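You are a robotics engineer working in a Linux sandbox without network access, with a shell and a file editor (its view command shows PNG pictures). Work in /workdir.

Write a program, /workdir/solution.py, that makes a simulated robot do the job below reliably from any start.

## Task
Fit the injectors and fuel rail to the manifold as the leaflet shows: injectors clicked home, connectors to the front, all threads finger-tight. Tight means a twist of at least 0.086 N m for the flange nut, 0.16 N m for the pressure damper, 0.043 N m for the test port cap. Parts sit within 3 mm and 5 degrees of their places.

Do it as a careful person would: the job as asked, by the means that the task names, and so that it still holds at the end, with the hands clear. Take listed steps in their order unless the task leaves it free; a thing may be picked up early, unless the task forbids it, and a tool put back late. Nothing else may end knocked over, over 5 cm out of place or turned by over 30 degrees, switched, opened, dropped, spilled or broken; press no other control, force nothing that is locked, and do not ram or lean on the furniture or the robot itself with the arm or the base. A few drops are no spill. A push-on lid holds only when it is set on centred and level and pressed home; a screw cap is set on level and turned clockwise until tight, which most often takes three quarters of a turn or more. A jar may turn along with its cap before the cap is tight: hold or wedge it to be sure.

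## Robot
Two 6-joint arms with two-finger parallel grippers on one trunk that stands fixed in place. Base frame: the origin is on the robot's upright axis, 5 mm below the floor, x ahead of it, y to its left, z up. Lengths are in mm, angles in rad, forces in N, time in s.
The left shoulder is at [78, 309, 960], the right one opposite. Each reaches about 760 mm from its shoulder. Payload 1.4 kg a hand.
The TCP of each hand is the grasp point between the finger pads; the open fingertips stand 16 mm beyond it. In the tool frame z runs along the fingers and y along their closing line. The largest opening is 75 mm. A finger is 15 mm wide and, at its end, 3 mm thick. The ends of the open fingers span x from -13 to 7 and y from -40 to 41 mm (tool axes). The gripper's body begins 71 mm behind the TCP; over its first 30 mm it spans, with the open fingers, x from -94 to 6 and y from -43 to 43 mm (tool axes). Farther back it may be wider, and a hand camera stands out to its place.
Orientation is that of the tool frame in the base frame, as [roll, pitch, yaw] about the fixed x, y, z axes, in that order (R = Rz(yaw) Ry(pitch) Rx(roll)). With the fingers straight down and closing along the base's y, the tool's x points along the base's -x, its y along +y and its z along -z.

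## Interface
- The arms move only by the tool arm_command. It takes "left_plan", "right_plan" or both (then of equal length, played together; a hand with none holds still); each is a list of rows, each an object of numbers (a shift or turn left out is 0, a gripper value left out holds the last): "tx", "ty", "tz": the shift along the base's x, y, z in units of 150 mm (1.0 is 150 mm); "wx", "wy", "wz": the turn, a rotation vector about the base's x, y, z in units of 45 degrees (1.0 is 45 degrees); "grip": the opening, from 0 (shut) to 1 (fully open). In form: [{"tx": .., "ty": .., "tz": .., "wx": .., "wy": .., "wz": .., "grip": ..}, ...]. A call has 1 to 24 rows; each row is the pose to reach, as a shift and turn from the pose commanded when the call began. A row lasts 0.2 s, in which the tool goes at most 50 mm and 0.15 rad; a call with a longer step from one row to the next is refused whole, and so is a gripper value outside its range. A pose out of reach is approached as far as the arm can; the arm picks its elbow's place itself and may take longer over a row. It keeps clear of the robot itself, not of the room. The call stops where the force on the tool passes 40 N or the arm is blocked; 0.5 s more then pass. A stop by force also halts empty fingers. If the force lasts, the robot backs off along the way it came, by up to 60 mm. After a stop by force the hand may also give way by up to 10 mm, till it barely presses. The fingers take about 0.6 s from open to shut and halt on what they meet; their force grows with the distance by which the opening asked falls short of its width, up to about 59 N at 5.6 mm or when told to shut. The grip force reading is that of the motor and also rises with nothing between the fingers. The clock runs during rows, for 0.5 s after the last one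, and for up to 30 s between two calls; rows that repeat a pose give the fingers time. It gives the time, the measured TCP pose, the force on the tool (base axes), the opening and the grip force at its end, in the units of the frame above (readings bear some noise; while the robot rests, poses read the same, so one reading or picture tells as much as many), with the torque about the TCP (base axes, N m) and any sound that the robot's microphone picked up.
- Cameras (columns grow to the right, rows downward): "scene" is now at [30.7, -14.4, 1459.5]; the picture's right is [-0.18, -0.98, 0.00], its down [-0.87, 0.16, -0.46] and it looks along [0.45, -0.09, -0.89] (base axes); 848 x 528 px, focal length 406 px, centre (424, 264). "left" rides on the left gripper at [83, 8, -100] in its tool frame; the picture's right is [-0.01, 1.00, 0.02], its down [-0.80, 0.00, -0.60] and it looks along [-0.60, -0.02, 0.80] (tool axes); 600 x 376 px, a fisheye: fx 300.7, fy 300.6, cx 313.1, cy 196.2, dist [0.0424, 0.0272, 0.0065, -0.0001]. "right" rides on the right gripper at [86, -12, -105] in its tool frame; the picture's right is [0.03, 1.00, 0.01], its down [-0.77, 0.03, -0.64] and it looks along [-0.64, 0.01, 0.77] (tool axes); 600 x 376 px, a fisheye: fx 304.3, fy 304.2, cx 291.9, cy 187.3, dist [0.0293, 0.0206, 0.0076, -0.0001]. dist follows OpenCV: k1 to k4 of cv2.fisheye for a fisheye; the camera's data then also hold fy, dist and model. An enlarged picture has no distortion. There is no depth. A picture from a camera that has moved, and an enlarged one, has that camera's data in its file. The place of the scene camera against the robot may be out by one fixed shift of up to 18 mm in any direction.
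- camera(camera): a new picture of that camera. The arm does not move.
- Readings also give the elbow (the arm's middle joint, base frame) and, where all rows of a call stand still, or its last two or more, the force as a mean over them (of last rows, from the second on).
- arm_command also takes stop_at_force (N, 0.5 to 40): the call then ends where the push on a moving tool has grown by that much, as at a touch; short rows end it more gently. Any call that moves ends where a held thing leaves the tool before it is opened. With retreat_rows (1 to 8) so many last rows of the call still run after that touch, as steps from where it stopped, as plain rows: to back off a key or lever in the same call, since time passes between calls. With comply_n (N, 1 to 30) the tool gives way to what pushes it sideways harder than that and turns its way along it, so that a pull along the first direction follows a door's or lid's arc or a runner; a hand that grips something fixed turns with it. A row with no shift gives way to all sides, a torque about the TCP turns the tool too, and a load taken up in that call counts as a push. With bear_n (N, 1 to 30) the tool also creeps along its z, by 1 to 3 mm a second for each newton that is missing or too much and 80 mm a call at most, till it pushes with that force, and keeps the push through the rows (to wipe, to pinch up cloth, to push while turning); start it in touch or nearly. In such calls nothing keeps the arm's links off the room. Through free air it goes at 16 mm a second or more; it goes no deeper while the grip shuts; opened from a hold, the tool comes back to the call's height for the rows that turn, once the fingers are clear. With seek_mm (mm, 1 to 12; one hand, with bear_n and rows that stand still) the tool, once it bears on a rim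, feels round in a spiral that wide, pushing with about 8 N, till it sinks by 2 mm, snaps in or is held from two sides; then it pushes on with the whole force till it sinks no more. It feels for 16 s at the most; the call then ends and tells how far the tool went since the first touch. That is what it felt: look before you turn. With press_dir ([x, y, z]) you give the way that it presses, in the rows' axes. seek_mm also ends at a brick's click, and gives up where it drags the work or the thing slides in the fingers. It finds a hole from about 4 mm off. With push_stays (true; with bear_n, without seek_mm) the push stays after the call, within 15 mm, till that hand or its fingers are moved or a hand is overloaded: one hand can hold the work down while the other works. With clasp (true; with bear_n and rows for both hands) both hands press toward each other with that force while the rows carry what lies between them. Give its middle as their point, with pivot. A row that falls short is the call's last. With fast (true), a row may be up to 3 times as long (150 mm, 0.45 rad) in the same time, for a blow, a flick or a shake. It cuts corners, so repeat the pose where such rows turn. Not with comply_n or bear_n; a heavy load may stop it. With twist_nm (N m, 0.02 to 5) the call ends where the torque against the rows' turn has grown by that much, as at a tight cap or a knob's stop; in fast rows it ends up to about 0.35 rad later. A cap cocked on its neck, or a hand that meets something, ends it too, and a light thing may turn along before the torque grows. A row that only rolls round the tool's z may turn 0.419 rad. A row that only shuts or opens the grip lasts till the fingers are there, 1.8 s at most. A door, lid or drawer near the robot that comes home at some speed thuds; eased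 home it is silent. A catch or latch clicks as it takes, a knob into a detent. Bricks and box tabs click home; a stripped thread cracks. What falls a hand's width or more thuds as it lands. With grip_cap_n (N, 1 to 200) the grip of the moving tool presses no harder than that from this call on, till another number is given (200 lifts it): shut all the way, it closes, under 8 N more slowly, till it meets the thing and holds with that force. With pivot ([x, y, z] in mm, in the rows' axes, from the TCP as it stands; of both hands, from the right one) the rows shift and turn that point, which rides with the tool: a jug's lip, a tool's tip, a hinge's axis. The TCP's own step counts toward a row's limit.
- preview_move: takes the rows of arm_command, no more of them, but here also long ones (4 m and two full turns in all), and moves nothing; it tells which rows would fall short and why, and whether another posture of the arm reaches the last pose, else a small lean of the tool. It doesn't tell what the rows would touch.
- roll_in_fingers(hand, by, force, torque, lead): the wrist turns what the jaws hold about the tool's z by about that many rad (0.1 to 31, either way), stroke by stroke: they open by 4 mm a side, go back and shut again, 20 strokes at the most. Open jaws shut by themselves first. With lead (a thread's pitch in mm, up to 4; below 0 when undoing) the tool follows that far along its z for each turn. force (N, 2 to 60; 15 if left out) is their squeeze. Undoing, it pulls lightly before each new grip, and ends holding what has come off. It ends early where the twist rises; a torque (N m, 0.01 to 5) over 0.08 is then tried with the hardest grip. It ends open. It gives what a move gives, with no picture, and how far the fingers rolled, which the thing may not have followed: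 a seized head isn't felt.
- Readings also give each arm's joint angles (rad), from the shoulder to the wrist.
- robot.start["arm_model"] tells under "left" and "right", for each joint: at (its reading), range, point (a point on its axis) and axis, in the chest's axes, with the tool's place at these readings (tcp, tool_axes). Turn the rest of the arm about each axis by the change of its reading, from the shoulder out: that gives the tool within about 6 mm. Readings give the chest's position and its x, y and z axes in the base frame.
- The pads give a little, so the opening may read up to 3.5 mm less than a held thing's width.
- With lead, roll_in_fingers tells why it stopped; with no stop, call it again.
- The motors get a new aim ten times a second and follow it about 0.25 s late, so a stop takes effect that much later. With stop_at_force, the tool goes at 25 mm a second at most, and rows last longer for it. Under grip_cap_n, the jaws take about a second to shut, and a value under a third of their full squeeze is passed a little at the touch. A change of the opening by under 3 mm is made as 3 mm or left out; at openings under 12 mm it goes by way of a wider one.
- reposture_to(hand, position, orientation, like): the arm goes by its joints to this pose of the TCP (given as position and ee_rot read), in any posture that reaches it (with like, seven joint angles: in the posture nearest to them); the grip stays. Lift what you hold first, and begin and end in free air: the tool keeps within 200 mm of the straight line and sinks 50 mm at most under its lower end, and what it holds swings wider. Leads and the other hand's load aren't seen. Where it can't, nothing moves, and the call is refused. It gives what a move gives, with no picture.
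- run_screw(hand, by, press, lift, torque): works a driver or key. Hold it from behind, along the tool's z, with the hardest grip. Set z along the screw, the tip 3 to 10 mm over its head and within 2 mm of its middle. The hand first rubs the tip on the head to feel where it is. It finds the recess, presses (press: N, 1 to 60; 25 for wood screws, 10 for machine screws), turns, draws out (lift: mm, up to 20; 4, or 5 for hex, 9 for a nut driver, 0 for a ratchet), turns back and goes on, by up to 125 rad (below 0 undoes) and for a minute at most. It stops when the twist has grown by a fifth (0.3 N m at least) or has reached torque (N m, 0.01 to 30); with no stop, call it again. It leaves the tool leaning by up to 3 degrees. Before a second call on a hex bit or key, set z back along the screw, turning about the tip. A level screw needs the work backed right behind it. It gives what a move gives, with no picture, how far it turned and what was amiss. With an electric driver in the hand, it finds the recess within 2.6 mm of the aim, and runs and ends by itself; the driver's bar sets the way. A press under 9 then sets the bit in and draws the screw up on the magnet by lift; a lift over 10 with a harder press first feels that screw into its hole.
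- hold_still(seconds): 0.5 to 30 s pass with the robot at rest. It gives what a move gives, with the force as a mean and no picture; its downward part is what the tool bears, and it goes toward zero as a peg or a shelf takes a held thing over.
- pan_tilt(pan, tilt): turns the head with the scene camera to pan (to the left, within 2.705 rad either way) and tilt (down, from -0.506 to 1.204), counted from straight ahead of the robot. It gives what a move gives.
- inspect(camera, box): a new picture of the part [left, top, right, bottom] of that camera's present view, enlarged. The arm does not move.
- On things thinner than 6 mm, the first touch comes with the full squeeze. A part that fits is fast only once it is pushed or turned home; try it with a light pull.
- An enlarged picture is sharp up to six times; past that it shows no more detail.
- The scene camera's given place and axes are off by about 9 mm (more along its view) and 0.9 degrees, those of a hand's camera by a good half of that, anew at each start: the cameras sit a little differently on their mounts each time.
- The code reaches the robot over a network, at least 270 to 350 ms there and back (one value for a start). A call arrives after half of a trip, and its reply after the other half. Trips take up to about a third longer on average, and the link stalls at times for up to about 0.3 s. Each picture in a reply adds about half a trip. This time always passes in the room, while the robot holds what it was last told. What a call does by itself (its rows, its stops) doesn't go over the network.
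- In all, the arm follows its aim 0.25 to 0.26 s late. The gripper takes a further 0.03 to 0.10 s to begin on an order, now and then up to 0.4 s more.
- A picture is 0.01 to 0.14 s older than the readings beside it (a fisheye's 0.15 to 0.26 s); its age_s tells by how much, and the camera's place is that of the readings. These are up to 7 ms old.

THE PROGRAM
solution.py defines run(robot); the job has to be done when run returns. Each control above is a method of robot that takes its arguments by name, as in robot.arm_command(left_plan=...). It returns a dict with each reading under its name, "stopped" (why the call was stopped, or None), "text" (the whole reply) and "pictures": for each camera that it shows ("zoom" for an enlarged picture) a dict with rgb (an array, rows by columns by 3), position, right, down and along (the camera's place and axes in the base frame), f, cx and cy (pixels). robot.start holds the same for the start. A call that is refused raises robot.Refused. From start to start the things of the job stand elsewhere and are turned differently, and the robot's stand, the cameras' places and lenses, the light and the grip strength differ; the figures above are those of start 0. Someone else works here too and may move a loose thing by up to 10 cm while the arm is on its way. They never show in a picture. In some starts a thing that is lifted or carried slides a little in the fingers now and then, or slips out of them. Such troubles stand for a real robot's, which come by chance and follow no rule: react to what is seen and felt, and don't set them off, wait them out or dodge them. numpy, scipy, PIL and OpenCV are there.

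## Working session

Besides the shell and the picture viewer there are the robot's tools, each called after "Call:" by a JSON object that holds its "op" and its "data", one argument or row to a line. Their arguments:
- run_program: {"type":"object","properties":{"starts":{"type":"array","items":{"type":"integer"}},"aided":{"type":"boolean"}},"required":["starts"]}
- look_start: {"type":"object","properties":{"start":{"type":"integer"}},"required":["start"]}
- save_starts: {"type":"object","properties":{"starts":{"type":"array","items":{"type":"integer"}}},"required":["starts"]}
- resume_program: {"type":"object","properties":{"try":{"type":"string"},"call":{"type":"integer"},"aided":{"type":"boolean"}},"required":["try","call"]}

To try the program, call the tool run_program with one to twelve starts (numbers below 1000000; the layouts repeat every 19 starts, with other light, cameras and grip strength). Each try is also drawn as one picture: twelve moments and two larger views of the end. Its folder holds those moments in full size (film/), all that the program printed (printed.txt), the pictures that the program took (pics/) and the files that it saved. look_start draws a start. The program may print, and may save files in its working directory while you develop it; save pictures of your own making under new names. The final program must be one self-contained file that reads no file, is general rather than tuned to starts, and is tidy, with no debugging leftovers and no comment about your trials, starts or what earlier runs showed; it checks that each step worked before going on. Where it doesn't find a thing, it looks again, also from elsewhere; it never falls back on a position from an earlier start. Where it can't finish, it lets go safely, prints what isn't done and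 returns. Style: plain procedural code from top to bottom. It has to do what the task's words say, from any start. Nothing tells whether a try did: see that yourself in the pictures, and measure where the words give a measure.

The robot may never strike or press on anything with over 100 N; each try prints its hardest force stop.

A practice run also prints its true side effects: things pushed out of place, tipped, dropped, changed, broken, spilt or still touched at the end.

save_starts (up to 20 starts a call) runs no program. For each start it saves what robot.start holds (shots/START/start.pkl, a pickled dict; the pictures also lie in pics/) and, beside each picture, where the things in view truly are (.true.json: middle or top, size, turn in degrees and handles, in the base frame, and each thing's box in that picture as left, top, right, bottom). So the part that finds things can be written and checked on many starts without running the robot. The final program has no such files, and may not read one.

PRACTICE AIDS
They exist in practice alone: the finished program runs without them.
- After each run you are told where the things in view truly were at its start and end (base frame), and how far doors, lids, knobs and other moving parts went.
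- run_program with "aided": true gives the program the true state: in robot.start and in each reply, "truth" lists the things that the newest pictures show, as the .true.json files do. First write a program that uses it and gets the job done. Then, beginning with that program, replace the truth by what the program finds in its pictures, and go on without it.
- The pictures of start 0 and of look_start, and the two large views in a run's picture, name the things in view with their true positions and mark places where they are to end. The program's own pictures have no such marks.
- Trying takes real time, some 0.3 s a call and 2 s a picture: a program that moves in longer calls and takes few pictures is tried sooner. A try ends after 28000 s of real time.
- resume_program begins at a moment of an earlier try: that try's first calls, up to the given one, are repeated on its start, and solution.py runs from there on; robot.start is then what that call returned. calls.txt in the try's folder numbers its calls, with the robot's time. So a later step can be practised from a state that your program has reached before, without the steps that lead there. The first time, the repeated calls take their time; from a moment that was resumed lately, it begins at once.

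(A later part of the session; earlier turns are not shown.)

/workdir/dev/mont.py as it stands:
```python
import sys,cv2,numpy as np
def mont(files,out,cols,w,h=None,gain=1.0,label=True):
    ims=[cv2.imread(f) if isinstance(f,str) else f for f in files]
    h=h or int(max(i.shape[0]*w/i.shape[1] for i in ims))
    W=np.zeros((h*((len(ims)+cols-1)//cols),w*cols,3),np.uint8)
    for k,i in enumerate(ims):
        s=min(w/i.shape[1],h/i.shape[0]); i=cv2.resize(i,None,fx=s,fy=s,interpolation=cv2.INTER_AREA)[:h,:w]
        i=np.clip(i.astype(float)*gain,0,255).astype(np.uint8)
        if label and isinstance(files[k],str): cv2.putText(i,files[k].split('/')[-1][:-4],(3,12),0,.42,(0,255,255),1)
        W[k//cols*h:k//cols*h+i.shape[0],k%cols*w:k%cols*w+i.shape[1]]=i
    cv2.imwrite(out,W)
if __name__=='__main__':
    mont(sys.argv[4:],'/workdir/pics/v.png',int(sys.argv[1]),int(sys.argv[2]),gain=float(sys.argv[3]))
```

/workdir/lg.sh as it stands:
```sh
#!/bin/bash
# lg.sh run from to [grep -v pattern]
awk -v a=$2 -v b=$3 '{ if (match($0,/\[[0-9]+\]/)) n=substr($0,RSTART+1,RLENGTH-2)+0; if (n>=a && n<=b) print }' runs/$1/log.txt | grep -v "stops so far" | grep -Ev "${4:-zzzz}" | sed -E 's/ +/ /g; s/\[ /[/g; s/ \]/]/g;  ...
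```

Call:
{"op": "run_program", "data": {
  "starts": [171,172,174,175,176,177,178,180,181,182,183,188],
  "aided": true
}}

```text
start 171: the program ran to its end; ended at 1247 s after 694 calls; force stops 0; side effects: none; picture: runs/055_start171/film.png
truly, at the start (base frame, mm): injector seal middle [549.0, -347.0, 751.0], turned -7.0 degrees; injector seal middle [390.0, -427.0, 751.0], turned 133.0 degrees; injector seal middle [348.0, 160.0, 751.0], turned -17.0 degrees; injector seal middle [418.0, 372.0, 751.0], turned -152.0 degrees; fuel rail middle [432.0, -40.0, 774.0], turned -86.0 degrees; rail spacer middle [597.0, -385.0, 758.0], turned 137.0 degrees; orange injector middle [449.0, 209.0, 787.0], turned -156.0 degrees; orange injector middle [497.0, 212.0, 787.0], turned -168.0 degrees; orange injector middle [540.0, 214.0, 787.0], turned -150.0 degrees; orange injector middle [588.0, 218.0, 787.0], turned -164.0 degrees; flange nut middle [486.0, 303.0, 751.0], turned -73.0 degrees; flange nut middle [560.0, -289.0, 751.0], turned 144.0 degrees; pressure damper middle [678.0, -424.0, 764.0], turned -84.0 degrees; test port cap middle [569.0, 342.0, 753.0], turned 171.0 degrees
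truly, at the end (base frame, mm): injector seal middle [527.0, -172.0, 799.0], turned 112.0 degrees; injector seal middle [522.0, -84.0, 799.0], turned -178.0 degrees; injector seal middle [516.0, 4.0, 799.0], turned -47.0 degrees; injector seal middle [510.0, 92.0, 799.0], turned -143.0 degrees; fuel rail middle [432.0, -40.0, 774.0], turned -86.0 degrees; rail spacer middle [551.0, 49.0, 862.0], turned -82.0 degrees; rail spacer middle [562.0, -126.0, 862.0], turned 168.0 degrees; orange injector middle [502.0, 91.0, 822.0], turned -86.0 degrees; orange injector middle [507.0, 3.0, 822.0], turned -86.0 degrees; orange injector middle [519.0, -172.0, 822.0], turned -85.0 degrees; orange injector middle [513.0, -85.0, 822.0], turned -85.0 degrees; flange nut middle [486.0, 303.0, 751.0], turned -73.0 degrees; flange nut middle [560.0, -289.0, 751.0], turned 144.0 degrees; pressure damper middle [678.0, -424.0, 764.0], turned -84.0 degrees; test port cap middle [569.0, 342.0, 753.0], turned 171.0 degrees; leaflet middle [846.0, -77.0, 878.0], turned -94.0 degrees
[694] RESULT home 10 real 1490 cpu 207 robot 1245.1 troubles 4

start 172: the program ran to its end; ended at 945 s after 506 calls; force stops 0; side effects: none; picture: runs/055_start172/film.png
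truly, at the start (base frame, mm): injector seal middle [436.0, -148.0, 745.0], turned -172.0 degrees; injector seal middle [651.0, -125.0, 745.0], turned -173.0 degrees; injector seal middle [263.0, -486.0, 745.0], turned -64.0 degrees; injector seal middle [689.0, -4.0, 745.0], turned 76.0 degrees; fuel rail middle [386.0, -313.0, 767.0], turned -134.0 degrees; rail spacer middle [182.0, -569.0, 751.0], turned 84.0 degrees; rail spacer middle [340.0, -276.0, 751.0], turned -21.0 degrees; orange injector middle [582.0, -159.0, 781.0], turned 156.0 degrees; orange injector middle [617.0, -192.0, 781.0], turned 144.0 degrees; orange injector middle [647.0, -223.0, 781.0], turned 162.0 degrees; orange injector middle [682.0, -256.0, 781.0], turned 148.0 degrees; flange nut middle [509.0, -121.0, 744.0], turned -77.0 degrees; pressure damper middle [331.0, -582.0, 757.0], turned -37.0 degrees; leaflet middle [629.0, -666.0, 871.0], turned -140.0 degrees
truly, at the end (base frame, mm): injector seal middle [413.0, -409.0, 793.0], turned -22.0 degrees; injector seal middle [475.0, -346.0, 793.0], turned 175.0 degrees; injector seal middle [352.0, -471.0, 793.0], turned -127.0 degrees; injector seal middle [536.0, -282.0, 793.0], turned 24.0 degrees; fuel rail middle [386.0, -313.0, 767.0], turned -134.0 degrees; rail spacer middle [410.0, -466.0, 855.0], turned -59.0 degrees; rail spacer middle [532.0, -340.0, 855.0], turned -121.0 degrees; orange injector middle [530.0, -277.0, 816.0], turned -133.0 degrees; orange injector middle [407.0, -403.0, 816.0], turned -132.0 degrees; orange injector middle [468.0, -340.0, 816.0], turned -132.0 degrees; orange injector middle [346.0, -466.0, 816.0], turned -134.0 degrees; flange nut middle [509.0, -121.0, 744.0], turned -77.0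 degrees; flange nut middle [497.0, -544.0, 744.0], turned 157.0 degrees; pressure damper middle [331.0, -582.0, 757.0], turned -37.0 degrees; leaflet middle [629.0, -666.0, 871.0], turned -140.0 degrees
[506] RESULT home 10 real 1230 cpu 171 robot 942.8 troubles 3

start 174: the program ran to its end; ended at 900 s after 518 calls; force stops 0; side effects: none; picture: runs/055_start174/film.png
truly, at the start (base frame, mm): injector seal middle [484.0, -213.0, 740.0], turned 88.0 degrees; injector seal middle [602.0, 254.0, 740.0], turned -10.0 degrees; injector seal middle [421.0, 415.0, 740.0], turned -143.0 degrees; injector seal middle [454.0, -291.0, 740.0], turned -98.0 degrees; fuel rail middle [378.0, 51.0, 762.0], turned -86.0 degrees; rail spacer middle [638.0, -45.0, 746.0], turned -128.0 degrees; rail spacer middle [452.0, -189.0, 746.0], turned 179.0 degrees; orange injector middle [394.0, 300.0, 776.0], turned -156.0 degrees; orange injector middle [441.0, 304.0, 776.0], turned -168.0 degrees; orange injector middle [485.0, 306.0, 776.0], turned -150.0 degrees; orange injector middle [532.0, 310.0, 776.0], turned -164.0 degrees; flange nut middle [598.0, 325.0, 739.0], turned -94.0 degrees; flange nut middle [564.0, 417.0, 739.0], turned 171.0 degrees; pressure damper middle [350.0, -276.0, 753.0], turned 172.0 degrees; test port cap middle [332.0, -125.0, 742.0], turned 165.0 degrees
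truly, at the end (base frame, mm): injector seal middle [467.0, 8.0, 788.0], turned -96.0 degrees; injector seal middle [461.0, 95.0, 788.0], turned -20.0 degrees; injector seal middle [455.0, 183.0, 788.0], turned 161.0 degrees; injector seal middle [474.0, -80.0, 788.0], turned -71.0 degrees; fuel rail middle [378.0, 51.0, 762.0], turned -86.0 degrees; rail spacer middle [509.0, -33.0, 850.0], turned -129.0 degrees; rail spacer middle [497.0, 142.0, 850.0], turned -141.0 degrees; orange injector middle [447.0, 183.0, 811.0], turned -86.0 degrees; orange injector middle [453.0, 95.0, 811.0], turned -88.0 degrees; orange injector middle [465.0, -80.0, 811.0], turned -86.0 degrees; orange injector middle [459.0, 7.0, 811.0], turned -84.0 degrees; flange nut middle [598.0, 325.0, 739.0], turned -94.0 degrees; flange nut middle [564.0, 417.0, 739.0], turned 171.0 degrees; pressure damper middle [350.0, -276.0, 753.0], turned 172.0 degrees; test port cap middle [332.0, -125.0, 742.0], turned 165.0 degrees; leaflet middle [793.0, 98.0, 867.0], turned -74.0 degrees
[518] RESULT home 10 real 1172 cpu 150 robot 898.4 troubles 3

start 175: the program ran to its end; ended at 1450 s after 736 calls; force stops 0; side effects: none; picture: runs/055_start175/film.png
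truly, at the start (base frame, mm): injector seal middle [435.0, -188.0, 749.0], turned -23.0 degrees; injector seal middle [370.0, -321.0, 749.0], turned 144.0 degrees; injector seal middle [607.0, 305.0, 749.0], turned -89.0 degrees; injector seal middle [453.0, -264.0, 749.0], turned 109.0 degrees; fuel rail middle [331.0, 51.0, 771.0], turned -91.0 degrees; rail spacer middle [620.0, -113.0, 755.0], turned -72.0 degrees; orange injector middle [367.0, 297.0, 785.0], turned -161.0 degrees; orange injector middle [415.0, 297.0, 785.0], turned -173.0 degrees; orange injector middle [458.0, 296.0, 785.0], turned -155.0 degrees; orange injector middle [506.0, 296.0, 785.0], turned -169.0 degrees; flange nut middle [568.0, 496.0, 748.0], turned 116.0 degrees; flange nut middle [359.0, 474.0, 748.0], turned -111.0 degrees; pressure damper middle [566.0, -135.0, 761.0], turned -78.0 degrees; test port cap middle [388.0, 456.0, 751.0], turned -155.0 degrees
truly, at the end (base frame, mm): injector seal middle [417.0, 88.0, 797.0], turned 18.0 degrees; injector seal middle [415.0, -88.0, 797.0], turned -137.0 degrees; injector seal middle [419.0, 176.0, 797.0], turned -68.0 degrees; injector seal middle [417.0, 0.0, 797.0], turned -20.0 degrees; fuel rail middle [330.0, 51.0, 771.0], turned -91.0 degrees; rail spacer middle [455.0, -44.0, 859.0], turned -150.0 degrees; rail spacer middle [457.0, 132.0, 859.0], turned -42.0 degrees; orange injector middle [410.0, 176.0, 820.0], turned -91.0 degrees; orange injector middle [409.0, 88.0, 820.0], turned -89.0 degrees; orange injector middle [408.0, 0.0, 820.0], turned -90.0 degrees; orange injector middle [369.0, 76.0, 757.0], turned 167.0 degrees; flange nut middle [568.0, 496.0, 748.0], turned 116.0 degrees; flange nut middle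 [359.0, 474.0, 748.0], turned -111.0 degrees; pressure damper middle [566.0, -135.0, 761.0], turned -78.0 degrees; test port cap middle [388.0, 456.0, 751.0], turned -155.0 degrees; leaflet middle [792.0, 67.0, 875.0], turned -91.0 degrees
[736] RESULT home 10 real 1701 cpu 300 robot 1448.3 troubles 7

start 176: the program ran to its end; ended at 815 s after 454 calls; force stops 0; side effects: none; picture: runs/055_start176/film.png
truly, at the start (base frame, mm): injector seal middle [240.0, 166.0, 747.0], turned -115.0 degrees; injector seal middle [493.0, -232.0, 747.0], turned -37.0 degrees; injector seal middle [320.0, 494.0, 747.0], turned -32.0 degrees; injector seal middle [265.0, 35.0, 747.0], turned -7.0 degrees; fuel rail middle [341.0, 11.0, 770.0], turned -86.0 degrees; rail spacer middle [295.0, -182.0, 754.0], turned -71.0 degrees; rail spacer middle [675.0, -262.0, 754.0], turned 133.0 degrees; orange injector middle [356.0, 260.0, 783.0], turned -156.0 degrees; orange injector middle [403.0, 264.0, 783.0], turned -168.0 degrees; orange injector middle [446.0, 267.0, 783.0], turned -150.0 degrees; orange injector middle [494.0, 271.0, 783.0], turned -164.0 degrees; flange nut middle [466.0, 340.0, 747.0], turned 105.0 degrees; flange nut middle [427.0, -222.0, 747.0], turned 160.0 degrees; pressure damper middle [572.0, -277.0, 760.0], turned 55.0 degrees; test port cap middle [363.0, -365.0, 749.0], turned -59.0 degrees
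truly, at the end (base frame, mm): injector seal middle [425.0, 56.0, 795.0], turned -165.0 degrees; injector seal middle [438.0, -119.0, 795.0], turned -86.0 degrees; injector seal middle [418.0, 144.0, 795.0], turned -89.0 degrees; injector seal middle [432.0, -32.0, 795.0], turned -41.0 degrees; fuel rail middle [341.0, 11.0, 770.0], turned -86.0 degrees; rail spacer middle [460.0, 103.0, 858.0], turned -31.0 degrees; rail spacer middle [473.0, -73.0, 858.0], turned 161.0 degrees; orange injector middle [416.0, 56.0, 818.0], turned -86.0 degrees; orange injector middle [409.0, 143.0, 818.0], turned -85.0 degrees; orange injector middle [423.0, -32.0, 818.0], turned -86.0 degrees; orange injector middle [430.0, -120.0, 818.0], turned -86.0 degrees; flange nut middle [466.0, 340.0, 747.0], turned 105.0 degrees; flange nut middle [427.0, -222.0, 747.0], turned 160.0 degrees; pressure damper middle [572.0, -277.0, 760.0], turned 55.0 degrees; test port cap middle [363.0, -365.0, 749.0], turned -59.0 degrees; leaflet middle [742.0, 92.0, 874.0], turned -90.0 degrees
[454] RESULT home 10 real 1002 cpu 111 robot 812.6 troubles 3

start 177: the program ran to its end; ended at 1117 s after 547 calls; force stops 3, the hardest at 57 N; side effects: none; picture: runs/055_start177/film.png
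truly, at the start (base frame, mm): injector seal middle [301.0, -426.0, 744.0], turned -5.0 degrees; injector seal middle [328.0, -563.0, 744.0], turned -116.0 degrees; injector seal middle [376.0, -508.0, 744.0], turned -22.0 degrees; injector seal middle [439.0, 296.0, 744.0], turned 175.0 degrees; fuel rail middle [378.0, -165.0, 766.0], turned -94.0 degrees; rail spacer middle [504.0, -391.0, 750.0], turned 67.0 degrees; rail spacer middle [638.0, 38.0, 750.0], turned -120.0 degrees; orange injector middle [426.0, 80.0, 780.0], turned -164.0 degrees; orange injector middle [474.0, 77.0, 780.0], turned -176.0 degrees; orange injector middle [517.0, 74.0, 780.0], turned -158.0 degrees; orange injector middle [565.0, 72.0, 780.0], turned -172.0 degrees; flange nut middle [308.0, -181.0, 743.0], turned 100.0 degrees; flange nut middle [700.0, -540.0, 743.0], turned -102.0 degrees; pressure damper middle [600.0, -272.0, 756.0], turned -59.0 degrees; test port cap middle [642.0, -258.0, 746.0], turned 147.0 degrees
truly, at the end (base frame, mm): injector seal middle [466.0, -132.0, 792.0], turned -17.0 degrees; injector seal middle [455.0, -307.0, 792.0], turned 174.0 degrees; injector seal middle [461.0, -220.0, 792.0], turned 171.0 degrees; injector seal middle [472.0, -44.0, 792.0], turned 115.0 degrees; fuel rail middle [378.0, -165.0, 766.0], turned -94.0 degrees; rail spacer middle [475.0, -257.0, 766.0], turned -22.0 degrees; rail spacer middle [508.0, -91.0, 854.0], turned -140.0 degrees; orange injector middle [463.0, -44.0, 815.0], turned -93.0 degrees; orange injector middle [458.0, -132.0, 815.0], turned -92.0 degrees; orange injector middle [447.0, -307.0, 815.0], turned -93.0 degrees; orange injector middle [453.0, -220.0, 815.0], turned -91.0 degrees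; flange nut middle [308.0, -181.0, 743.0], turned 100.0 degrees; flange nut middle [700.0, -540.0, 743.0], turned -102.0 degrees; pressure damper middle [600.0, -272.0, 756.0], turned -59.0 degrees; test port cap middle [642.0, -258.0, 746.0], turned 147.0 degrees
[547] RESULT home 9 real 1412 cpu 258 robot 1116.3 troubles 8

start 178: the program ran to its end; ended at 1014 s after 540 calls; force stops 0; side effects: none; picture: runs/055_start178/film.png
truly, at the start (base frame, mm): injector seal middle [328.0, 380.0, 748.0], turned 106.0 degrees; injector seal middle [626.0, -213.0, 748.0], turned 153.0 degrees; injector seal middle [301.0, -44.0, 748.0], turned -58.0 degrees; injector seal middle [302.0, 285.0, 748.0], turned 14.0 degrees; fuel rail middle [360.0, -16.0, 771.0], turned -92.0 degrees; rail spacer middle [390.0, -446.0, 755.0], turned -64.0 degrees; rail spacer middle [465.0, -428.0, 755.0], turned 104.0 degrees; orange injector middle [402.0, 230.0, 784.0], turned -162.0 degrees; orange injector middle [450.0, 229.0, 784.0], turned -174.0 degrees; orange injector middle [493.0, 226.0, 784.0], turned -156.0 degrees; orange injector middle [541.0, 225.0, 784.0], turned -170.0 degrees; flange nut middle [408.0, 379.0, 747.0], turned -108.0 degrees; flange nut middle [721.0, 115.0, 747.0], turned 28.0 degrees; pressure damper middle [431.0, -234.0, 761.0], turned 65.0 degrees; test port cap middle [486.0, -363.0, 750.0], turned 38.0 degrees; leaflet middle [788.0, -143.0, 875.0], turned -98.0 degrees
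truly, at the end (base frame, mm): injector seal middle [450.0, 107.0, 796.0], turned -90.0 degrees; injector seal middle [442.0, -157.0, 796.0], turned 162.0 degrees; injector seal middle [444.0, -69.0, 796.0], turned -98.0 degrees; injector seal middle [447.0, 19.0, 796.0], turned -135.0 degrees; fuel rail middle [360.0, -16.0, 771.0], turned -92.0 degrees; rail spacer middle [488.0, 62.0, 859.0], turned 46.0 degrees; rail spacer middle [480.0, -113.0, 859.0], turned 110.0 degrees; orange injector middle [433.0, -156.0, 819.0], turned -92.0 degrees; orange injector middle [442.0, 107.0, 819.0], turned -92.0 degrees; orange injector middle [439.0, 20.0, 819.0], turned -92.0 degrees; orange injector middle [436.0, -68.0, 819.0], turned -92.0 degrees; flange nut middle [408.0, 379.0, 747.0], turned -108.0 degrees; flange nut middle [721.0, 115.0, 747.0], turned 28.0 degrees; pressure damper middle [431.0, -234.0, 761.0], turned 65.0 degrees; test port cap middle [486.0, -363.0, 750.0], turned 38.0 degrees; leaflet middle [788.0, -143.0, 875.0], turned -98.0 degrees
[540] RESULT home 10 real 1302 cpu 188 robot 1011.8 troubles 2

start 180: the program ran to its end; ended at 2655 s after 1299 calls; force stops 0; side effects: none; picture: runs/055_start180/film.png
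truly, at the start (base frame, mm): injector seal middle [328.0, -454.0, 741.0], turned 167.0 degrees; injector seal middle [422.0, 298.0, 741.0], turned 20.0 degrees; injector seal middle [334.0, 119.0, 741.0], turned -90.0 degrees; injector seal middle [674.0, 178.0, 741.0], turned -118.0 degrees; fuel rail middle [345.0, -88.0, 764.0], turned -97.0 degrees; rail spacer middle [535.0, -497.0, 748.0], turned -102.0 degrees; rail spacer middle [488.0, -320.0, 748.0], turned -149.0 degrees; orange injector middle [389.0, 156.0, 777.0], turned 83.0 degrees; orange injector middle [455.0, 149.0, 777.0], turned -179.0 degrees; orange injector middle [498.0, 143.0, 777.0], turned -161.0 degrees; orange injector middle [545.0, 138.0, 777.0], turned -175.0 degrees; flange nut middle [331.0, 252.0, 741.0], turned 118.0 degrees; flange nut middle [458.0, -431.0, 741.0], turned -61.0 degrees; pressure damper middle [330.0, -313.0, 754.0], turned -28.0 degrees; test port cap middle [517.0, -387.0, 743.0], turned -124.0 degrees
truly, at the end (base frame, mm): injector seal middle [425.0, -147.0, 789.0], turned -142.0 degrees; injector seal middle [446.0, 28.0, 789.0], turned 40.0 degrees; injector seal middle [415.0, -235.0, 789.0], turned 66.0 degrees; injector seal middle [435.0, -60.0, 790.0], turned -156.0 degrees; fuel rail middle [361.0, -87.0, 764.0], turned -87.0 degrees; rail spacer middle [479.0, -21.0, 852.0], turned -52.0 degrees; rail spacer middle [362.0, -109.0, 745.0], turned 106.0 degrees; orange injector middle [417.0, -146.0, 813.0], turned -97.0 degrees; orange injector middle [437.0, 29.0, 813.0], turned -97.0 degrees; orange injector middle [406.0, -233.0, 813.0], turned -98.0 degrees; orange injector middle [427.0, -59.0, 813.0], turned -97.0 degrees; flange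 nut middle [331.0, 252.0, 741.0], turned 118.0 degrees; flange nut middle [458.0, -431.0, 741.0], turned -61.0 degrees; pressure damper middle [330.0, -313.0, 754.0], turned -28.0 degrees; test port cap middle [517.0, -387.0, 743.0], turned -124.0 degrees
[1299] RESULT home 9 real 2803 cpu 637 robot 2654.4 troubles 11

start 181: the program ran to its end; ended at 1025 s after 600 calls; force stops 0; side effects: none; picture: runs/055_start181/film.png
truly, at the start (base frame, mm): injector seal middle [348.0, 184.0, 746.0], turned 176.0 degrees; injector seal middle [536.0, -239.0, 746.0], turned -123.0 degrees; injector seal middle [641.0, -339.0, 746.0], turned -37.0 degrees; injector seal middle [357.0, 289.0, 746.0], turned -33.0 degrees; fuel rail middle [419.0, -32.0, 768.0], turned -86.0 degrees; rail spacer middle [474.0, -375.0, 752.0], turned -155.0 degrees; orange injector middle [435.0, 217.0, 782.0], turned -156.0 degrees; orange injector middle [482.0, 221.0, 782.0], turned -168.0 degrees; orange injector middle [526.0, 223.0, 782.0], turned -150.0 degrees; orange injector middle [573.0, 227.0, 782.0], turned -164.0 degrees; flange nut middle [632.0, 188.0, 745.0], turned 139.0 degrees; flange nut middle [419.0, -341.0, 745.0], turned -18.0 degrees; pressure damper middle [470.0, -290.0, 759.0], turned 1.0 degrees; test port cap middle [349.0, 382.0, 748.0], turned -111.0 degrees
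truly, at the end (base frame, mm): injector seal middle [503.0, 13.0, 794.0], turned 137.0 degrees; injector seal middle [509.0, -75.0, 794.0], turned 83.0 degrees; injector seal middle [515.0, -163.0, 794.0], turned -7.0 degrees; injector seal middle [496.0, 100.0, 794.0], turned -83.0 degrees; fuel rail middle [419.0, -32.0, 768.0], turned -86.0 degrees; rail spacer middle [550.0, -116.0, 856.0], turned 68.0 degrees; rail spacer middle [538.0, 59.0, 856.0], turned -115.0 degrees; orange injector middle [507.0, -164.0, 817.0], turned -85.0 degrees; orange injector middle [488.0, 100.0, 817.0], turned -86.0 degrees; orange injector middle [494.0, 12.0, 817.0], turned -86.0 degrees; orange injector middle [500.0, -76.0, 817.0], turned -86.0 degrees; flange nut middle [632.0, 188.0, 745.0], turned 139.0 degrees; flange nut middle [419.0, -341.0, 745.0], turned -18.0 degrees; pressure damper middle [470.0, -290.0, 759.0], turned 1.0 degrees; test port cap middle [349.0, 382.0, 748.0], turned -111.0 degrees; leaflet middle [876.0, 126.0, 872.0], turned -89.0 degrees
[600] RESULT home 10 real 1255 cpu 141 robot 1023.0 troubles 1

start 182: the program ran to its end; ended at 2786 s after 1138 calls; force stops 0; side effects: none; picture: runs/055_start182/film.png
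truly, at the start (base frame, mm): injector seal middle [554.0, -57.0, 750.0], turned -62.0 degrees; injector seal middle [436.0, 606.0, 750.0], turned -124.0 degrees; injector seal middle [382.0, 523.0, 750.0], turned -86.0 degrees; injector seal middle [527.0, 250.0, 750.0], turned 75.0 degrees; fuel rail middle [288.0, 184.0, 772.0], turned -95.0 degrees; rail spacer middle [532.0, 203.0, 756.0], turned -87.0 degrees; rail spacer middle [527.0, 33.0, 756.0], turned -177.0 degrees; orange injector middle [345.0, 427.0, 786.0], turned -165.0 degrees; orange injector middle [392.0, 423.0, 786.0], turned -177.0 degrees; orange injector middle [436.0, 418.0, 786.0], turned -159.0 degrees; orange injector middle [483.0, 414.0, 786.0], turned -173.0 degrees; flange nut middle [254.0, 493.0, 749.0], turned 25.0 degrees; flange nut middle [304.0, -196.0, 749.0], turned -41.0 degrees; pressure damper middle [532.0, -17.0, 762.0], turned 75.0 degrees; test port cap middle [262.0, -94.0, 752.0], turned 137.0 degrees; carb cleaner can middle [727.0, -415.0, 852.0], turned -114.0 degrees
truly, at the end (base frame, mm): injector seal middle [370.0, 127.0, 798.0], turned -52.0 degrees; injector seal middle [386.0, 302.0, 798.0], turned -162.0 degrees; injector seal middle [378.0, 214.0, 798.0], turned 124.0 degrees; injector seal middle [361.0, 39.0, 798.0], turned 136.0 degrees; fuel rail middle [288.0, 184.0, 772.0], turned -95.0 degrees; rail spacer middle [532.0, 203.0, 756.0], turned -87.0 degrees; rail spacer middle [527.0, 33.0, 756.0], turned -177.0 degrees; orange injector middle [361.0, 127.0, 821.0], turned -95.0 degrees; orange injector middle [250.0, 505.0, 753.0], turned 156.0 degrees; orange injector middle [378.0, 303.0, 821.0], turned -96.0 degrees; orange injector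 middle [369.0, 215.0, 821.0], turned -93.0 degrees; flange nut middle [239.0, 503.0, 749.0], turned -30.0 degrees; flange nut middle [304.0, -196.0, 749.0], turned -41.0 degrees; pressure damper middle [532.0, -17.0, 762.0], turned 75.0 degrees; test port cap middle [262.0, -94.0, 752.0], turned 137.0 degrees
[1138] RESULT home 7 real 3176 cpu 987 robot 2785.8 troubles 10

start 183: the program ran to its end; ended at 1986 s after 930 calls; force stops 0; side effects: inj seal1 on the floor; picture: runs/055_start183/film.png
truly, at the start (base frame, mm): injector seal middle [483.0, 380.0, 741.0], turned 178.0 degrees; injector seal middle [415.0, 367.0, 741.0], turned -6.0 degrees; injector seal middle [650.0, 465.0, 741.0], turned 132.0 degrees; injector seal middle [402.0, -267.0, 741.0], turned -73.0 degrees; fuel rail middle [429.0, 67.0, 763.0], turned -88.0 degrees; rail spacer middle [449.0, -183.0, 747.0], turned -21.0 degrees; rail spacer middle [557.0, -279.0, 747.0], turned 9.0 degrees; orange injector middle [453.0, 315.0, 777.0], turned -158.0 degrees; orange injector middle [500.0, 317.0, 777.0], turned -170.0 degrees; orange injector middle [544.0, 318.0, 777.0], turned -152.0 degrees; orange injector middle [592.0, 321.0, 777.0], turned -166.0 degrees; flange nut middle [503.0, 482.0, 740.0], turned -72.0 degrees; flange nut middle [510.0, -300.0, 740.0], turned 160.0 degrees; pressure damper middle [650.0, -54.0, 754.0], turned -97.0 degrees
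truly, at the end (base frame, mm): injector seal middle [514.0, 108.0, 789.0], turned 98.0 degrees; injector seal middle [510.0, 196.0, 789.0], turned -145.0 degrees; injector seal middle [517.0, 21.0, 789.0], turned -83.0 degrees; fuel rail middle [429.0, 67.0, 763.0], turned -88.0 degrees; rail spacer middle [449.0, -183.0, 747.0], turned -21.0 degrees; rail spacer middle [557.0, -279.0, 747.0], turned 9.0 degrees; orange injector middle [453.0, 315.0, 777.0], turned -158.0 degrees; orange injector middle [500.0, 317.0, 777.0], turned -170.0 degrees; orange injector middle [544.0, 318.0, 777.0], turned -152.0 degrees; orange injector middle [592.0, 321.0, 777.0], turned -166.0 degrees; flange nut middle [503.0, 482.0, 740.0], turned -72.0 degrees; flange nut middle [510.0, -300.0, 740.0], turned 160.0 degrees; pressure damper middle [650.0, -54.0, 754.0], turned -97.0 degrees; test port cap middle [670.0, 92.0, 743.0], turned 52.0 degrees
[930] RESULT home 3 real 1882 cpu 277 robot 1985.2 troubles 8

start 188: the program ran to its end; ended at 986 s after 537 calls; force stops 0; side effects: none; picture: runs/055_start188/film.png
truly, at the start (base frame, mm): injector seal middle [703.0, -161.0, 750.0], turned 53.0 degrees; injector seal middle [120.0, -607.0, 750.0], turned -75.0 degrees; injector seal middle [272.0, -758.0, 750.0], turned -60.0 degrees; injector seal middle [431.0, -21.0, 750.0], turned 32.0 degrees; fuel rail middle [310.0, -279.0, 772.0], turned -129.0 degrees; rail spacer middle [280.0, -694.0, 756.0], turned 45.0 degrees; rail spacer middle [397.0, -525.0, 756.0], turned 51.0 degrees; orange injector middle [492.0, -108.0, 786.0], turned 161.0 degrees; orange injector middle [529.0, -138.0, 786.0], turned 149.0 degrees; orange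 injector middle [563.0, -166.0, 786.0], turned 167.0 degrees; orange injector middle [600.0, -195.0, 786.0], turned 153.0 degrees; flange nut middle [582.0, -303.0, 749.0], turned 27.0 degrees; flange nut middle [129.0, -542.0, 749.0], turned 112.0 degrees; pressure damper middle [169.0, -459.0, 763.0], turned 125.0 degrees; test port cap middle [559.0, -30.0, 752.0], turned 70.0 degrees
truly, at the end (base frame, mm): injector seal middle [402.0, -304.0, 798.0], turned -36.0 degrees; injector seal middle [346.0, -372.0, 798.0], turned -116.0 degrees; injector seal middle [291.0, -440.0, 798.0], turned 151.0 degrees; injector seal middle [457.0, -236.0, 798.0], turned 142.0 degrees; fuel rail middle [310.0, -279.0, 772.0], turned -129.0 degrees; rail spacer middle [347.0, -430.0, 860.0], turned 62.0 degrees; rail spacer middle [458.0, -293.0, 860.0], turned 90.0 degrees; orange injector middle [450.0, -230.0, 821.0], turned -129.0 degrees; orange injector middle [284.0, -435.0, 821.0], turned -129.0 degrees; orange injector middle [395.0, -299.0, 821.0], turned -128.0 degrees; orange injector middle [340.0, -367.0, 821.0], turned -131.0 degrees; flange nut middle [575.0, -335.0, 749.0], turned 39.0 degrees; flange nut middle [129.0, -542.0, 749.0], turned 112.0 degrees; pressure damper middle [169.0, -459.0, 763.0], turned 125.0 degrees; test port cap middle [559.0, -30.0, 752.0], turned 70.0 degrees; leaflet middle [625.0, -586.0, 876.0], turned -131.0 degrees
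[537] RESULT home 10 real 1294 cpu 177 robot 983.9 troubles 3
```

```bash
cd /workdir; cat > tr.sh <<'E'
#!/bin/bash
# tr.sh RUNPREFIX : troubles of each start
for d in runs/$1*; do n=${d##*start}; echo "== $n (layout $((n % 19))) $(grep RESULT $d/log.txt | cut -d' ' -f3-6)"; grep -E "TROUBLE|FAILED|Giving|XDROP|NUDGE" $d/log.txt | sed -E "s/TROUBLE (the )?//; s/'//g; s/:[0-9]+//g; s/\[(fit_part|fetch_early), /[/; s/ \[.*(check_grip, )?lose\]//; s/ +/ /g" | uniq -f1 -c | sed -E 's/^ +1 //; s/^ +//' | cut -c1-120; done
E
./tr.sh 055
```

```text
== 171 (layout 0) home 10 real 1490
[145] seal is no longer where it was
[165] XDROP 1 seal 13/18 [ 7. -69. 122.]
[166] seal is not between the fingers
[273] seal does not sit right [fit_part]
[297] PLAN injector [ 42.42 245.62 5.04] -> [124.22 34.88 10.69] left cost 6.65 width 27 tilts 52 52 az -14 -40 NUDGE re
[502] XDROP 2 injector 6/20 [ 35. 114. 162.]
[503] injector is not between the fingers
== 172 (layout 1) home 10 real 1230
[89] XDROP 1 seal 5/16 [-20. 292. 85.]
[90] seal is not between the fingers
[331] XDROP 2 injector 6/26 [ 97. 104. 168.]
[332] injector is not between the fingers
[444] XDROP 3 spacer 8/31 [ -6. -253. 50.]
[445] spacer is not between the fingers
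== 174 (layout 3) home 10 real 1172
[101] seal does not sit right [fit_part]
[117] XDROP 1 seal 0/1 [ -1. 131. 76.]
[117] seal is not between the fingers
[299] XDROP 2 injector 9/16 [ 19. 90. 165.]
[300] injector is not between the fingers
== 175 (layout 4) home 10 real 1701
[151] XDROP 1 seal 9/48 [ 46. -244. 30.]
[153] seal is not between the fingers
[326] XDROP 2 injector 12/19 [ 29. 21. 169.]
[327] injector is not between the fingers
[525] XDROP 3 spacer 6/9 [ 40. -89. 176.]
[525] spacer is not between the fingers
[534] spacer is no longer where it was
[620] no spacer is to be found [fit_part]
[671] spacer is not where it was left
[689] spacer is no longer where it was
== 176 (layout 5) home 10 real 1002
[78] XDROP 1 seal 7/18 [ 18. 293. 75.]
[79] seal is not between the fingers
2 [87] seal is no longer where it was
== 177 (layout 6) home 9 real 1412
[145] XDROP 1 seal 6/16 [ -0. -175. 117.]
[146] seal is not between the fingers
[281] XDROP 2 injector 5/17 [ 22. 152. 172.]
[282] injector is not between the fingers
[474] XDROP 3 spacer 6/8 [ 40. -90. 175.]
[474] spacer is not between the fingers
4 [510] hand was stopped short of the spacer [bring, take_hold]
[545] there is no grip for the spacer [bring, plan_next]
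Giving up: a step went wrong too often
== 178 (layout 7) home 10 real 1302
[269] XDROP 1 injector 3/19 [-12. 165. 153.]
[270] injector is not between the fingers
[426] XDROP 2 spacer 10/23 [ 105. -133. 115.]
[427] spacer is not between the fingers
== 180 (layout 9) home 9 real 2803
[153] XDROP 1 seal 10/13 [ -1. -43. 77.]
[153] seal is not between the fingers
[230] hand was stopped short of the seal [bring, take_hold]
[277] XDROP 2 injector 4/15 [ 27. 193. 93.]
[278] injector is not between the fingers
[471] XDROP 3 spacer 5/15 [ 85. -64. 110.]
[472] spacer is not between the fingers
[582] spacer is no longer where it was
6 [813] no spacer is to be found [fit_part]
Giving up: a step went wrong too often
== 181 (layout 10) home 10 real 1255
[124] XDROP 1 seal 3/14 [-74. 156. 61.]
[125] seal is not between the fingers
[262] PLAN injector [-49.49 245.45 5.06] -> [ 116.04 -103.51 11.01] right cost 6.61 width 27 tilts 44 44 az 19 -0 NUDGE 
== 182 (layout 11) home 7 real 3176
[149] XDROP 1 seal 3/13 [ 92. 25. 112.]
[150] seal is not between the fingers
[287] XDROP 2 injector 12/16 [ -3. 139. 138.]
[288] injector is not between the fingers
[332] arm was stopped on its way [bring, set_down, travel, swing_to, swing_to]
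[332] injector is not between the fingers
[670] injector is no longer where it was
5 [758] no injector is to be found [fit_part]
Giving up: a step went wrong too often
== 183 (layout 12) home 3 real 1882
[118] seal does not sit right [fit_part]
[196] XDROP 1 seal 7/19 [ 0. 128. 122.]
[197] seal is not between the fingers
6 [420] no seal is to be found [fit_part]
Giving up: a step went wrong too often
== 188 (layout 17) home 10 real 1294
[142] seal does not sit right [fit_part]
[274] XDROP 1 injector 10/20 [ 11. 112. 177.]
[275] injector is not between the fingers
[485] XDROP 2 spacer 3/14 [ 125. -212. 77.]
[486] spacer is not between the fingers
```

```bash
cd /workdir; ./lg.sh 055_start175 525 700 "learn|hover|Trouble" | cut -c1-150 | head -50; echo; ./lg.sh 055_start182 288 680 "learn|hover|Trouble" | cut -c1-150 | head -30
```

```text
[525] XDROP 3 spacer 6/9 [40. -89. 176.]
[525] CHECKPOINT d03 real 1325
[525] TROUBLE the spacer is not between the fingers ['fit_part:1976', 'bring:1938', 'set_down:1820', 'line_up:1755', 'check_grip:1637', 'lose:1610']
 [530] locate spacer o93 q=0.4 n=309 [0. -1.3 -10. -0.2 1.1 0.] [38. -89.3 93.4]
[530] PLAN spacer [38. -89.3 93.4] -> [38. -88. 103.4] right cost 0.4 width 30 tilts 15 16 az 40 30 final real 1335
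 [534] locate spacer o94 q=0.1 n=404 [-11.4 -7.1 -0.2 0.0 1.7 -0.0] [26.6 -96.4 93.1]
[534] TROUBLE the spacer is no longer where it was ['fit_part:1976', 'bring:1931', 'look_again:1627', 'lose:1610']
[620] TROUBLE no spacer is to be found ['fit_part:1975']
 [625] locate spacer o95 q=0.2 n=309 [-0.0 -1.1 -5.0 0.6 -1.8 -0.] [37.9 -89.1 98.3]
 [626] locate spacer o96 q=0.1 n=331 [-0.0 0.0 -1.8 0.8 -1.7 -0.] [37.9 -87.9 105.5]
 [627] locate spacer o97 q=0.1 n=331 [-0.0 0.1 -1.6 1.1 -2.8 -0.] [37.9 -87.8 109.7]
 [628] locate spacer o98 q=0.2 n=367 [-0.7 -0.1 -0.5 -1.3 -2.1 0.] [37.2 -88.1 114.8]
 [629] locate spacer o99 q=0.2 n=371 [-0.9 -0.2 -0.6 -0.1 -2.1 -0.] [37.0 -88.2 118.7]
 [630] locate spacer o100 q=0.1 n=368 [-1.1 -0.2 -0.3 -0.1 -2.2 0.] [36.8 -88.2 123.0]
 [631] locate spacer o101 q=0.2 n=376 [-1.1 -0.1 1.5 -0.3 -2.6 -0.] [36.8 -88.1 128.9]
 [632] locate spacer o102 q=0.2 n=369 [-1.1 -0.1 0.0 -0.0 -3.0 0.] [36.8 -88.1 131.4]
 [633] locate spacer o103 q=0.1 n=372 [-0.1 0.2 -1.8 0.9 -5.8 0.] [37.8 -87.7 133.5]
 [634] locate spacer o104 q=0.2 n=371 [-0.2 -0.1 -1.5 1.8 -6.6 0.] [37.7 -88.1 137.8]
 [635] locate spacer o105 q=0.1 n=366 [-0.4 0.3 -1.8 2.7 -6.6 0.] [37.5 -87.6 141.5]
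 [647] identify spacer o106 score=0.6 q=0.6 share=1.0 [14.6 -131.1 55.2] axis [0.8 -0.0 0.4]
[647] PLAN spacer [14.6 -131.1 55.2] -> [57.0 -290.5 8.0] right cost 16.8 width 25.8 tilts 51 51 az -0 80 SHIFT real 1555
 [650] locate spacer o107 q=0.5 n=270 [0.1 0.5 0.4 -0.3 3.0 1.2] [14.7 -130.6 55.6]
[656] shut pad [19.9 -131.4 53.1] F [-0.9 -0.1 1.1] w 18.5 g 25.9
[657] text: heard: pop
[661] bear 3 {} pad [58.4 -284.3 13.5] F [-1.1 -1.1 4.7] w 18.5 g 25.9 part [56.6 -289.4 15.7] axis [13.4 47.8]
[662] bear 1 {} pad [58.5 -284.4 13.8] F [-0.9 -0.9 3.9] w 18.5 g 26.4 part [56.7 -289.5 16.0] axis [13.4 47.8]
[671] TROUBLE the spacer is not where it was left ['fit_part:1976', 'bring:1941', 'let_go:1840', 'find_again:1852', 'lose:1610']
 [682] identify spacer o108 score=0.3 q=0.4 share=1.0 [-21.4 -147.8 127.8] axis [0.5 0.3 -0.8]
 [685] identify spacer o109 score=0.4 q=0.5 share=1.0 [67.1 -230.0 8.6] axis [-0.1 -0.9 0.0]
[685] PLAN spacer [67.1 -230.0 8.6] -> [38. -88. 103.4] right cost 1.7 width 30 tilts 45 44 az 80 -80 final real 1621
 [689] locate spacer o110 q=0.2 n=434 [-0.3 -14.4 2.5 9.3 -1.7 -0.5] [66.8 -244.5 11.1]
[689] TROUBLE the spacer is no longer where it was ['fit_part:1976', 'bring:1931', 'look_again:1627', 'lose:1610']

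[288] CHECKPOINT d02 real 606
[288] TROUBLE the injector is not between the fingers ['fit_part:1976', 'bring:1938', 'set_down:1820', 'line_up:1755', 'check_grip:1637', 'lose:1610']
 [293] locate injector o40 q=0.1 n=457 [0.1 1.1 -1.1 1.6 -3.0 63.7] [0.1 133.1 39.1]
 [294] locate injector o41 q=0.1 n=430 [-1.6 2.2 -2.1 5.1 -0.5 52.2] [-1.6 134.2 42.1]
 [295] locate injector o42 q=0.1 n=370 [-1.1 0.7 3.3 3.8 0.3 70.1] [-1.1 132.7 51.6]
 [296] locate injector o43 q=0.1 n=373 [-0.3 0.8 0.6 2.8 -0.9 67.0] [-0.3 132.8 52.9]
 [297] locate injector o44 q=0.1 n=380 [-0.7 0.6 -1.4 1.0 -1.6 68.9] [-0.7 132.6 54.8]
 [302] identify injector o45 score=0.4 q=0.4 share=0.7 [-94.2 227.6 13.9] axis [0.8 -0.5 0.0]
 [305] identify injector o46 score=0.4 q=0.4 share=1.0 [-92.2 226.0 15.7] axis [0.8 -0.5 -0.0]
[320] PLAN injector [-3.5 246.0 5.1] -> [0. 132. 40.3] left cost 0.0 width 27 tilts 0 0 az -52 30 final real 898
 [324] locate injector o47 q=0.5 n=548 [-0.2 -1.2 0. -0.2 -0.0 -0.5] [-3.8 244.7 5.1]
 [327] locate injector o48 q=0.5 n=515 [0.5 -1.4 0.0 0.1 0.1 -0.0] [-3.2 243.3 5.1]
[330] shut pad [-1.7 242.5 64.9] F [0.4 -0.5 -0.4] w 12.0 g 57.2
[332] stopped: stopped in row 5 (left hand): the held thing left the tool
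[332] TROUBLE the arm was stopped on its way ['fit_part:1976', 'bring:1938', 'set_down:1814', 'travel:877', 'swing_to:2293', 'swing_to:860']
[332] TROUBLE the injector is not between the fingers ['check_grip:1637', 'lose:1610']
 [348] identify injector o49 score=0.3 q=0.3 share=0.8 [-100.7 221.0 30.4] axis [0.8 -0.5 -0.1]
 [351] identify injector o50 score=0.3 q=0.3 share=1.0 [-164.2 285.0 18.8] axis [0.3 0.9 -0.0]
 [358] identify injector o51 score=0.3 q=0.4 share=1.0 [-164.0 271.6 29.5] axis [0.3 0.9 -0.0]
 [358] identify injector o52 score=0.4 q=0.5 share=1.0 [-97.8 217.9 25.8] axis [0.8 -0.5 0.0]
 [359] identify injector o53 score=0.3 q=0.4 share=1.0 [-164.2 272.2 28.9] axis [0.3 0.9 -0.0]
 [359] identify injector o54 score=0.4 q=0.4 share=1.0 [-98.1 217.4 26.6] axis [0.8 -0.5 0.0]
 [359] identify injector o55 score=0.3 q=0.4 share=0.1 [149.0 67.8 58.7] axis [-0.3 -0.6 -0.6]
 [381] identify injector o56 score=0.3 q=0.3 share=1.0 [-162.7 284.0 30.5] axis [0.3 0.9 -0.1]
 [404] identify injector o57 score=0.3 q=0.4 share=0.5 [-125.0 238.8 62.2] axis [0.6 0.0 -0.7]
 [418] identify injector o58 score=0.3 q=0.3 share=0.8 [-112.9 237.7 26.9] axis [0.8 -0.5 -0.0]
 [418] identify injector o59 score=0.3 q=0.3 share=1.0 [-172.4 288.8 23.3] axis [0.2 0.9 0.1]
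 [424] identify injector o60 score=0.3 q=0.3 share=0.9 [-104.5 221.4 33.2] axis [0.8 -0.5 -0.1]
 [447] identify injector o61 score=0.3 q=0.3 share=0.7 [-178.0 297.6 28.7] axis [0.4 0.9 -0.0]
[470] PLAN injector [42.1 245.8 5.0] -> [0. 132. 40.3] left cost 0.0 width 27 tilts 0 0 az -25 40 final real 1589
```

```bash
cd /workdir; cd runs/055_start182; grep -E "identify injector" log.txt | sed -E 's/ +/ /g' | awk 'NR<=4 || /-1[5-8][0-9]\./' | cut -c1-130 | head -14; cd ../..; python dev/mont.py 3 450 1.0 runs/055_start182/o04[569]* runs/055_start182/o05[016]*
```

```text
 [302] identify injector o45 score=0.41 q=0.43 share=0.78 [-94.29 227.69 13.9 ] axis [ 0.82 -0.58 0.02]
 [305] identify injector o46 score=0.44 q=0.46 share=1.00 [-92.26 226.05 15.78] axis [ 0.82 -0.56 -0.07]
 [348] identify injector o49 score=0.31 q=0.32 share=0.80 [-100.77 221.06 30.49] axis [ 0.85 -0.51 -0.16]
 [351] identify injector o50 score=0.33 q=0.34 share=1.00 [-164.22 285.08 18.85] axis [ 0.35 0.94 -0.05]
 [358] identify injector o51 score=0.38 q=0.43 share=1.00 [-164.01 271.61 29.58] axis [ 0.33 0.94 -0.01]
 [359] identify injector o53 score=0.39 q=0.45 share=1.00 [-164.2 272.22 28.97] axis [ 0.33 0.94 -0.01]
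 [381] identify injector o56 score=0.32 q=0.34 share=1.00 [-162.75 284.03 30.58] axis [ 0.34 0.94 -0.11]
 [418] identify injector o59 score=0.31 q=0.32 share=1.00 [-172.49 288.82 23.31] axis [0.29 0.95 0.1 ]
 [447] identify injector o61 score=0.32 q=0.33 share=0.70 [-178.03 297.67 28.73] axis [ 0.42 0.91 -0.04]
 [530] identify injector o68 score=0.38 q=0.44 share=1.00 [-164.34 271.33 30.11] axis [ 0.33 0.94 -0.01]
 [531] identify injector o70 score=0.38 q=0.44 share=1.00 [-164.29 272.34 28.95] axis [ 0.34 0.94 -0.01]
 [675] identify injector o95 score=0.41 q=0.44 share=1.00 [-163.91 272.4 28.81] axis [ 0.33 0.94 -0.01]
 [718] identify injector o98 score=0.35 q=0.40 share=1.00 [-165.22 270.34 28.61] axis [ 0.33 0.94 -0.03]
 [721] identify injector o99 score=0.31 q=0.32 share=1.00 [-168.83 290.46 42.58] axis [ 0.39 0.88 -0.26]
```

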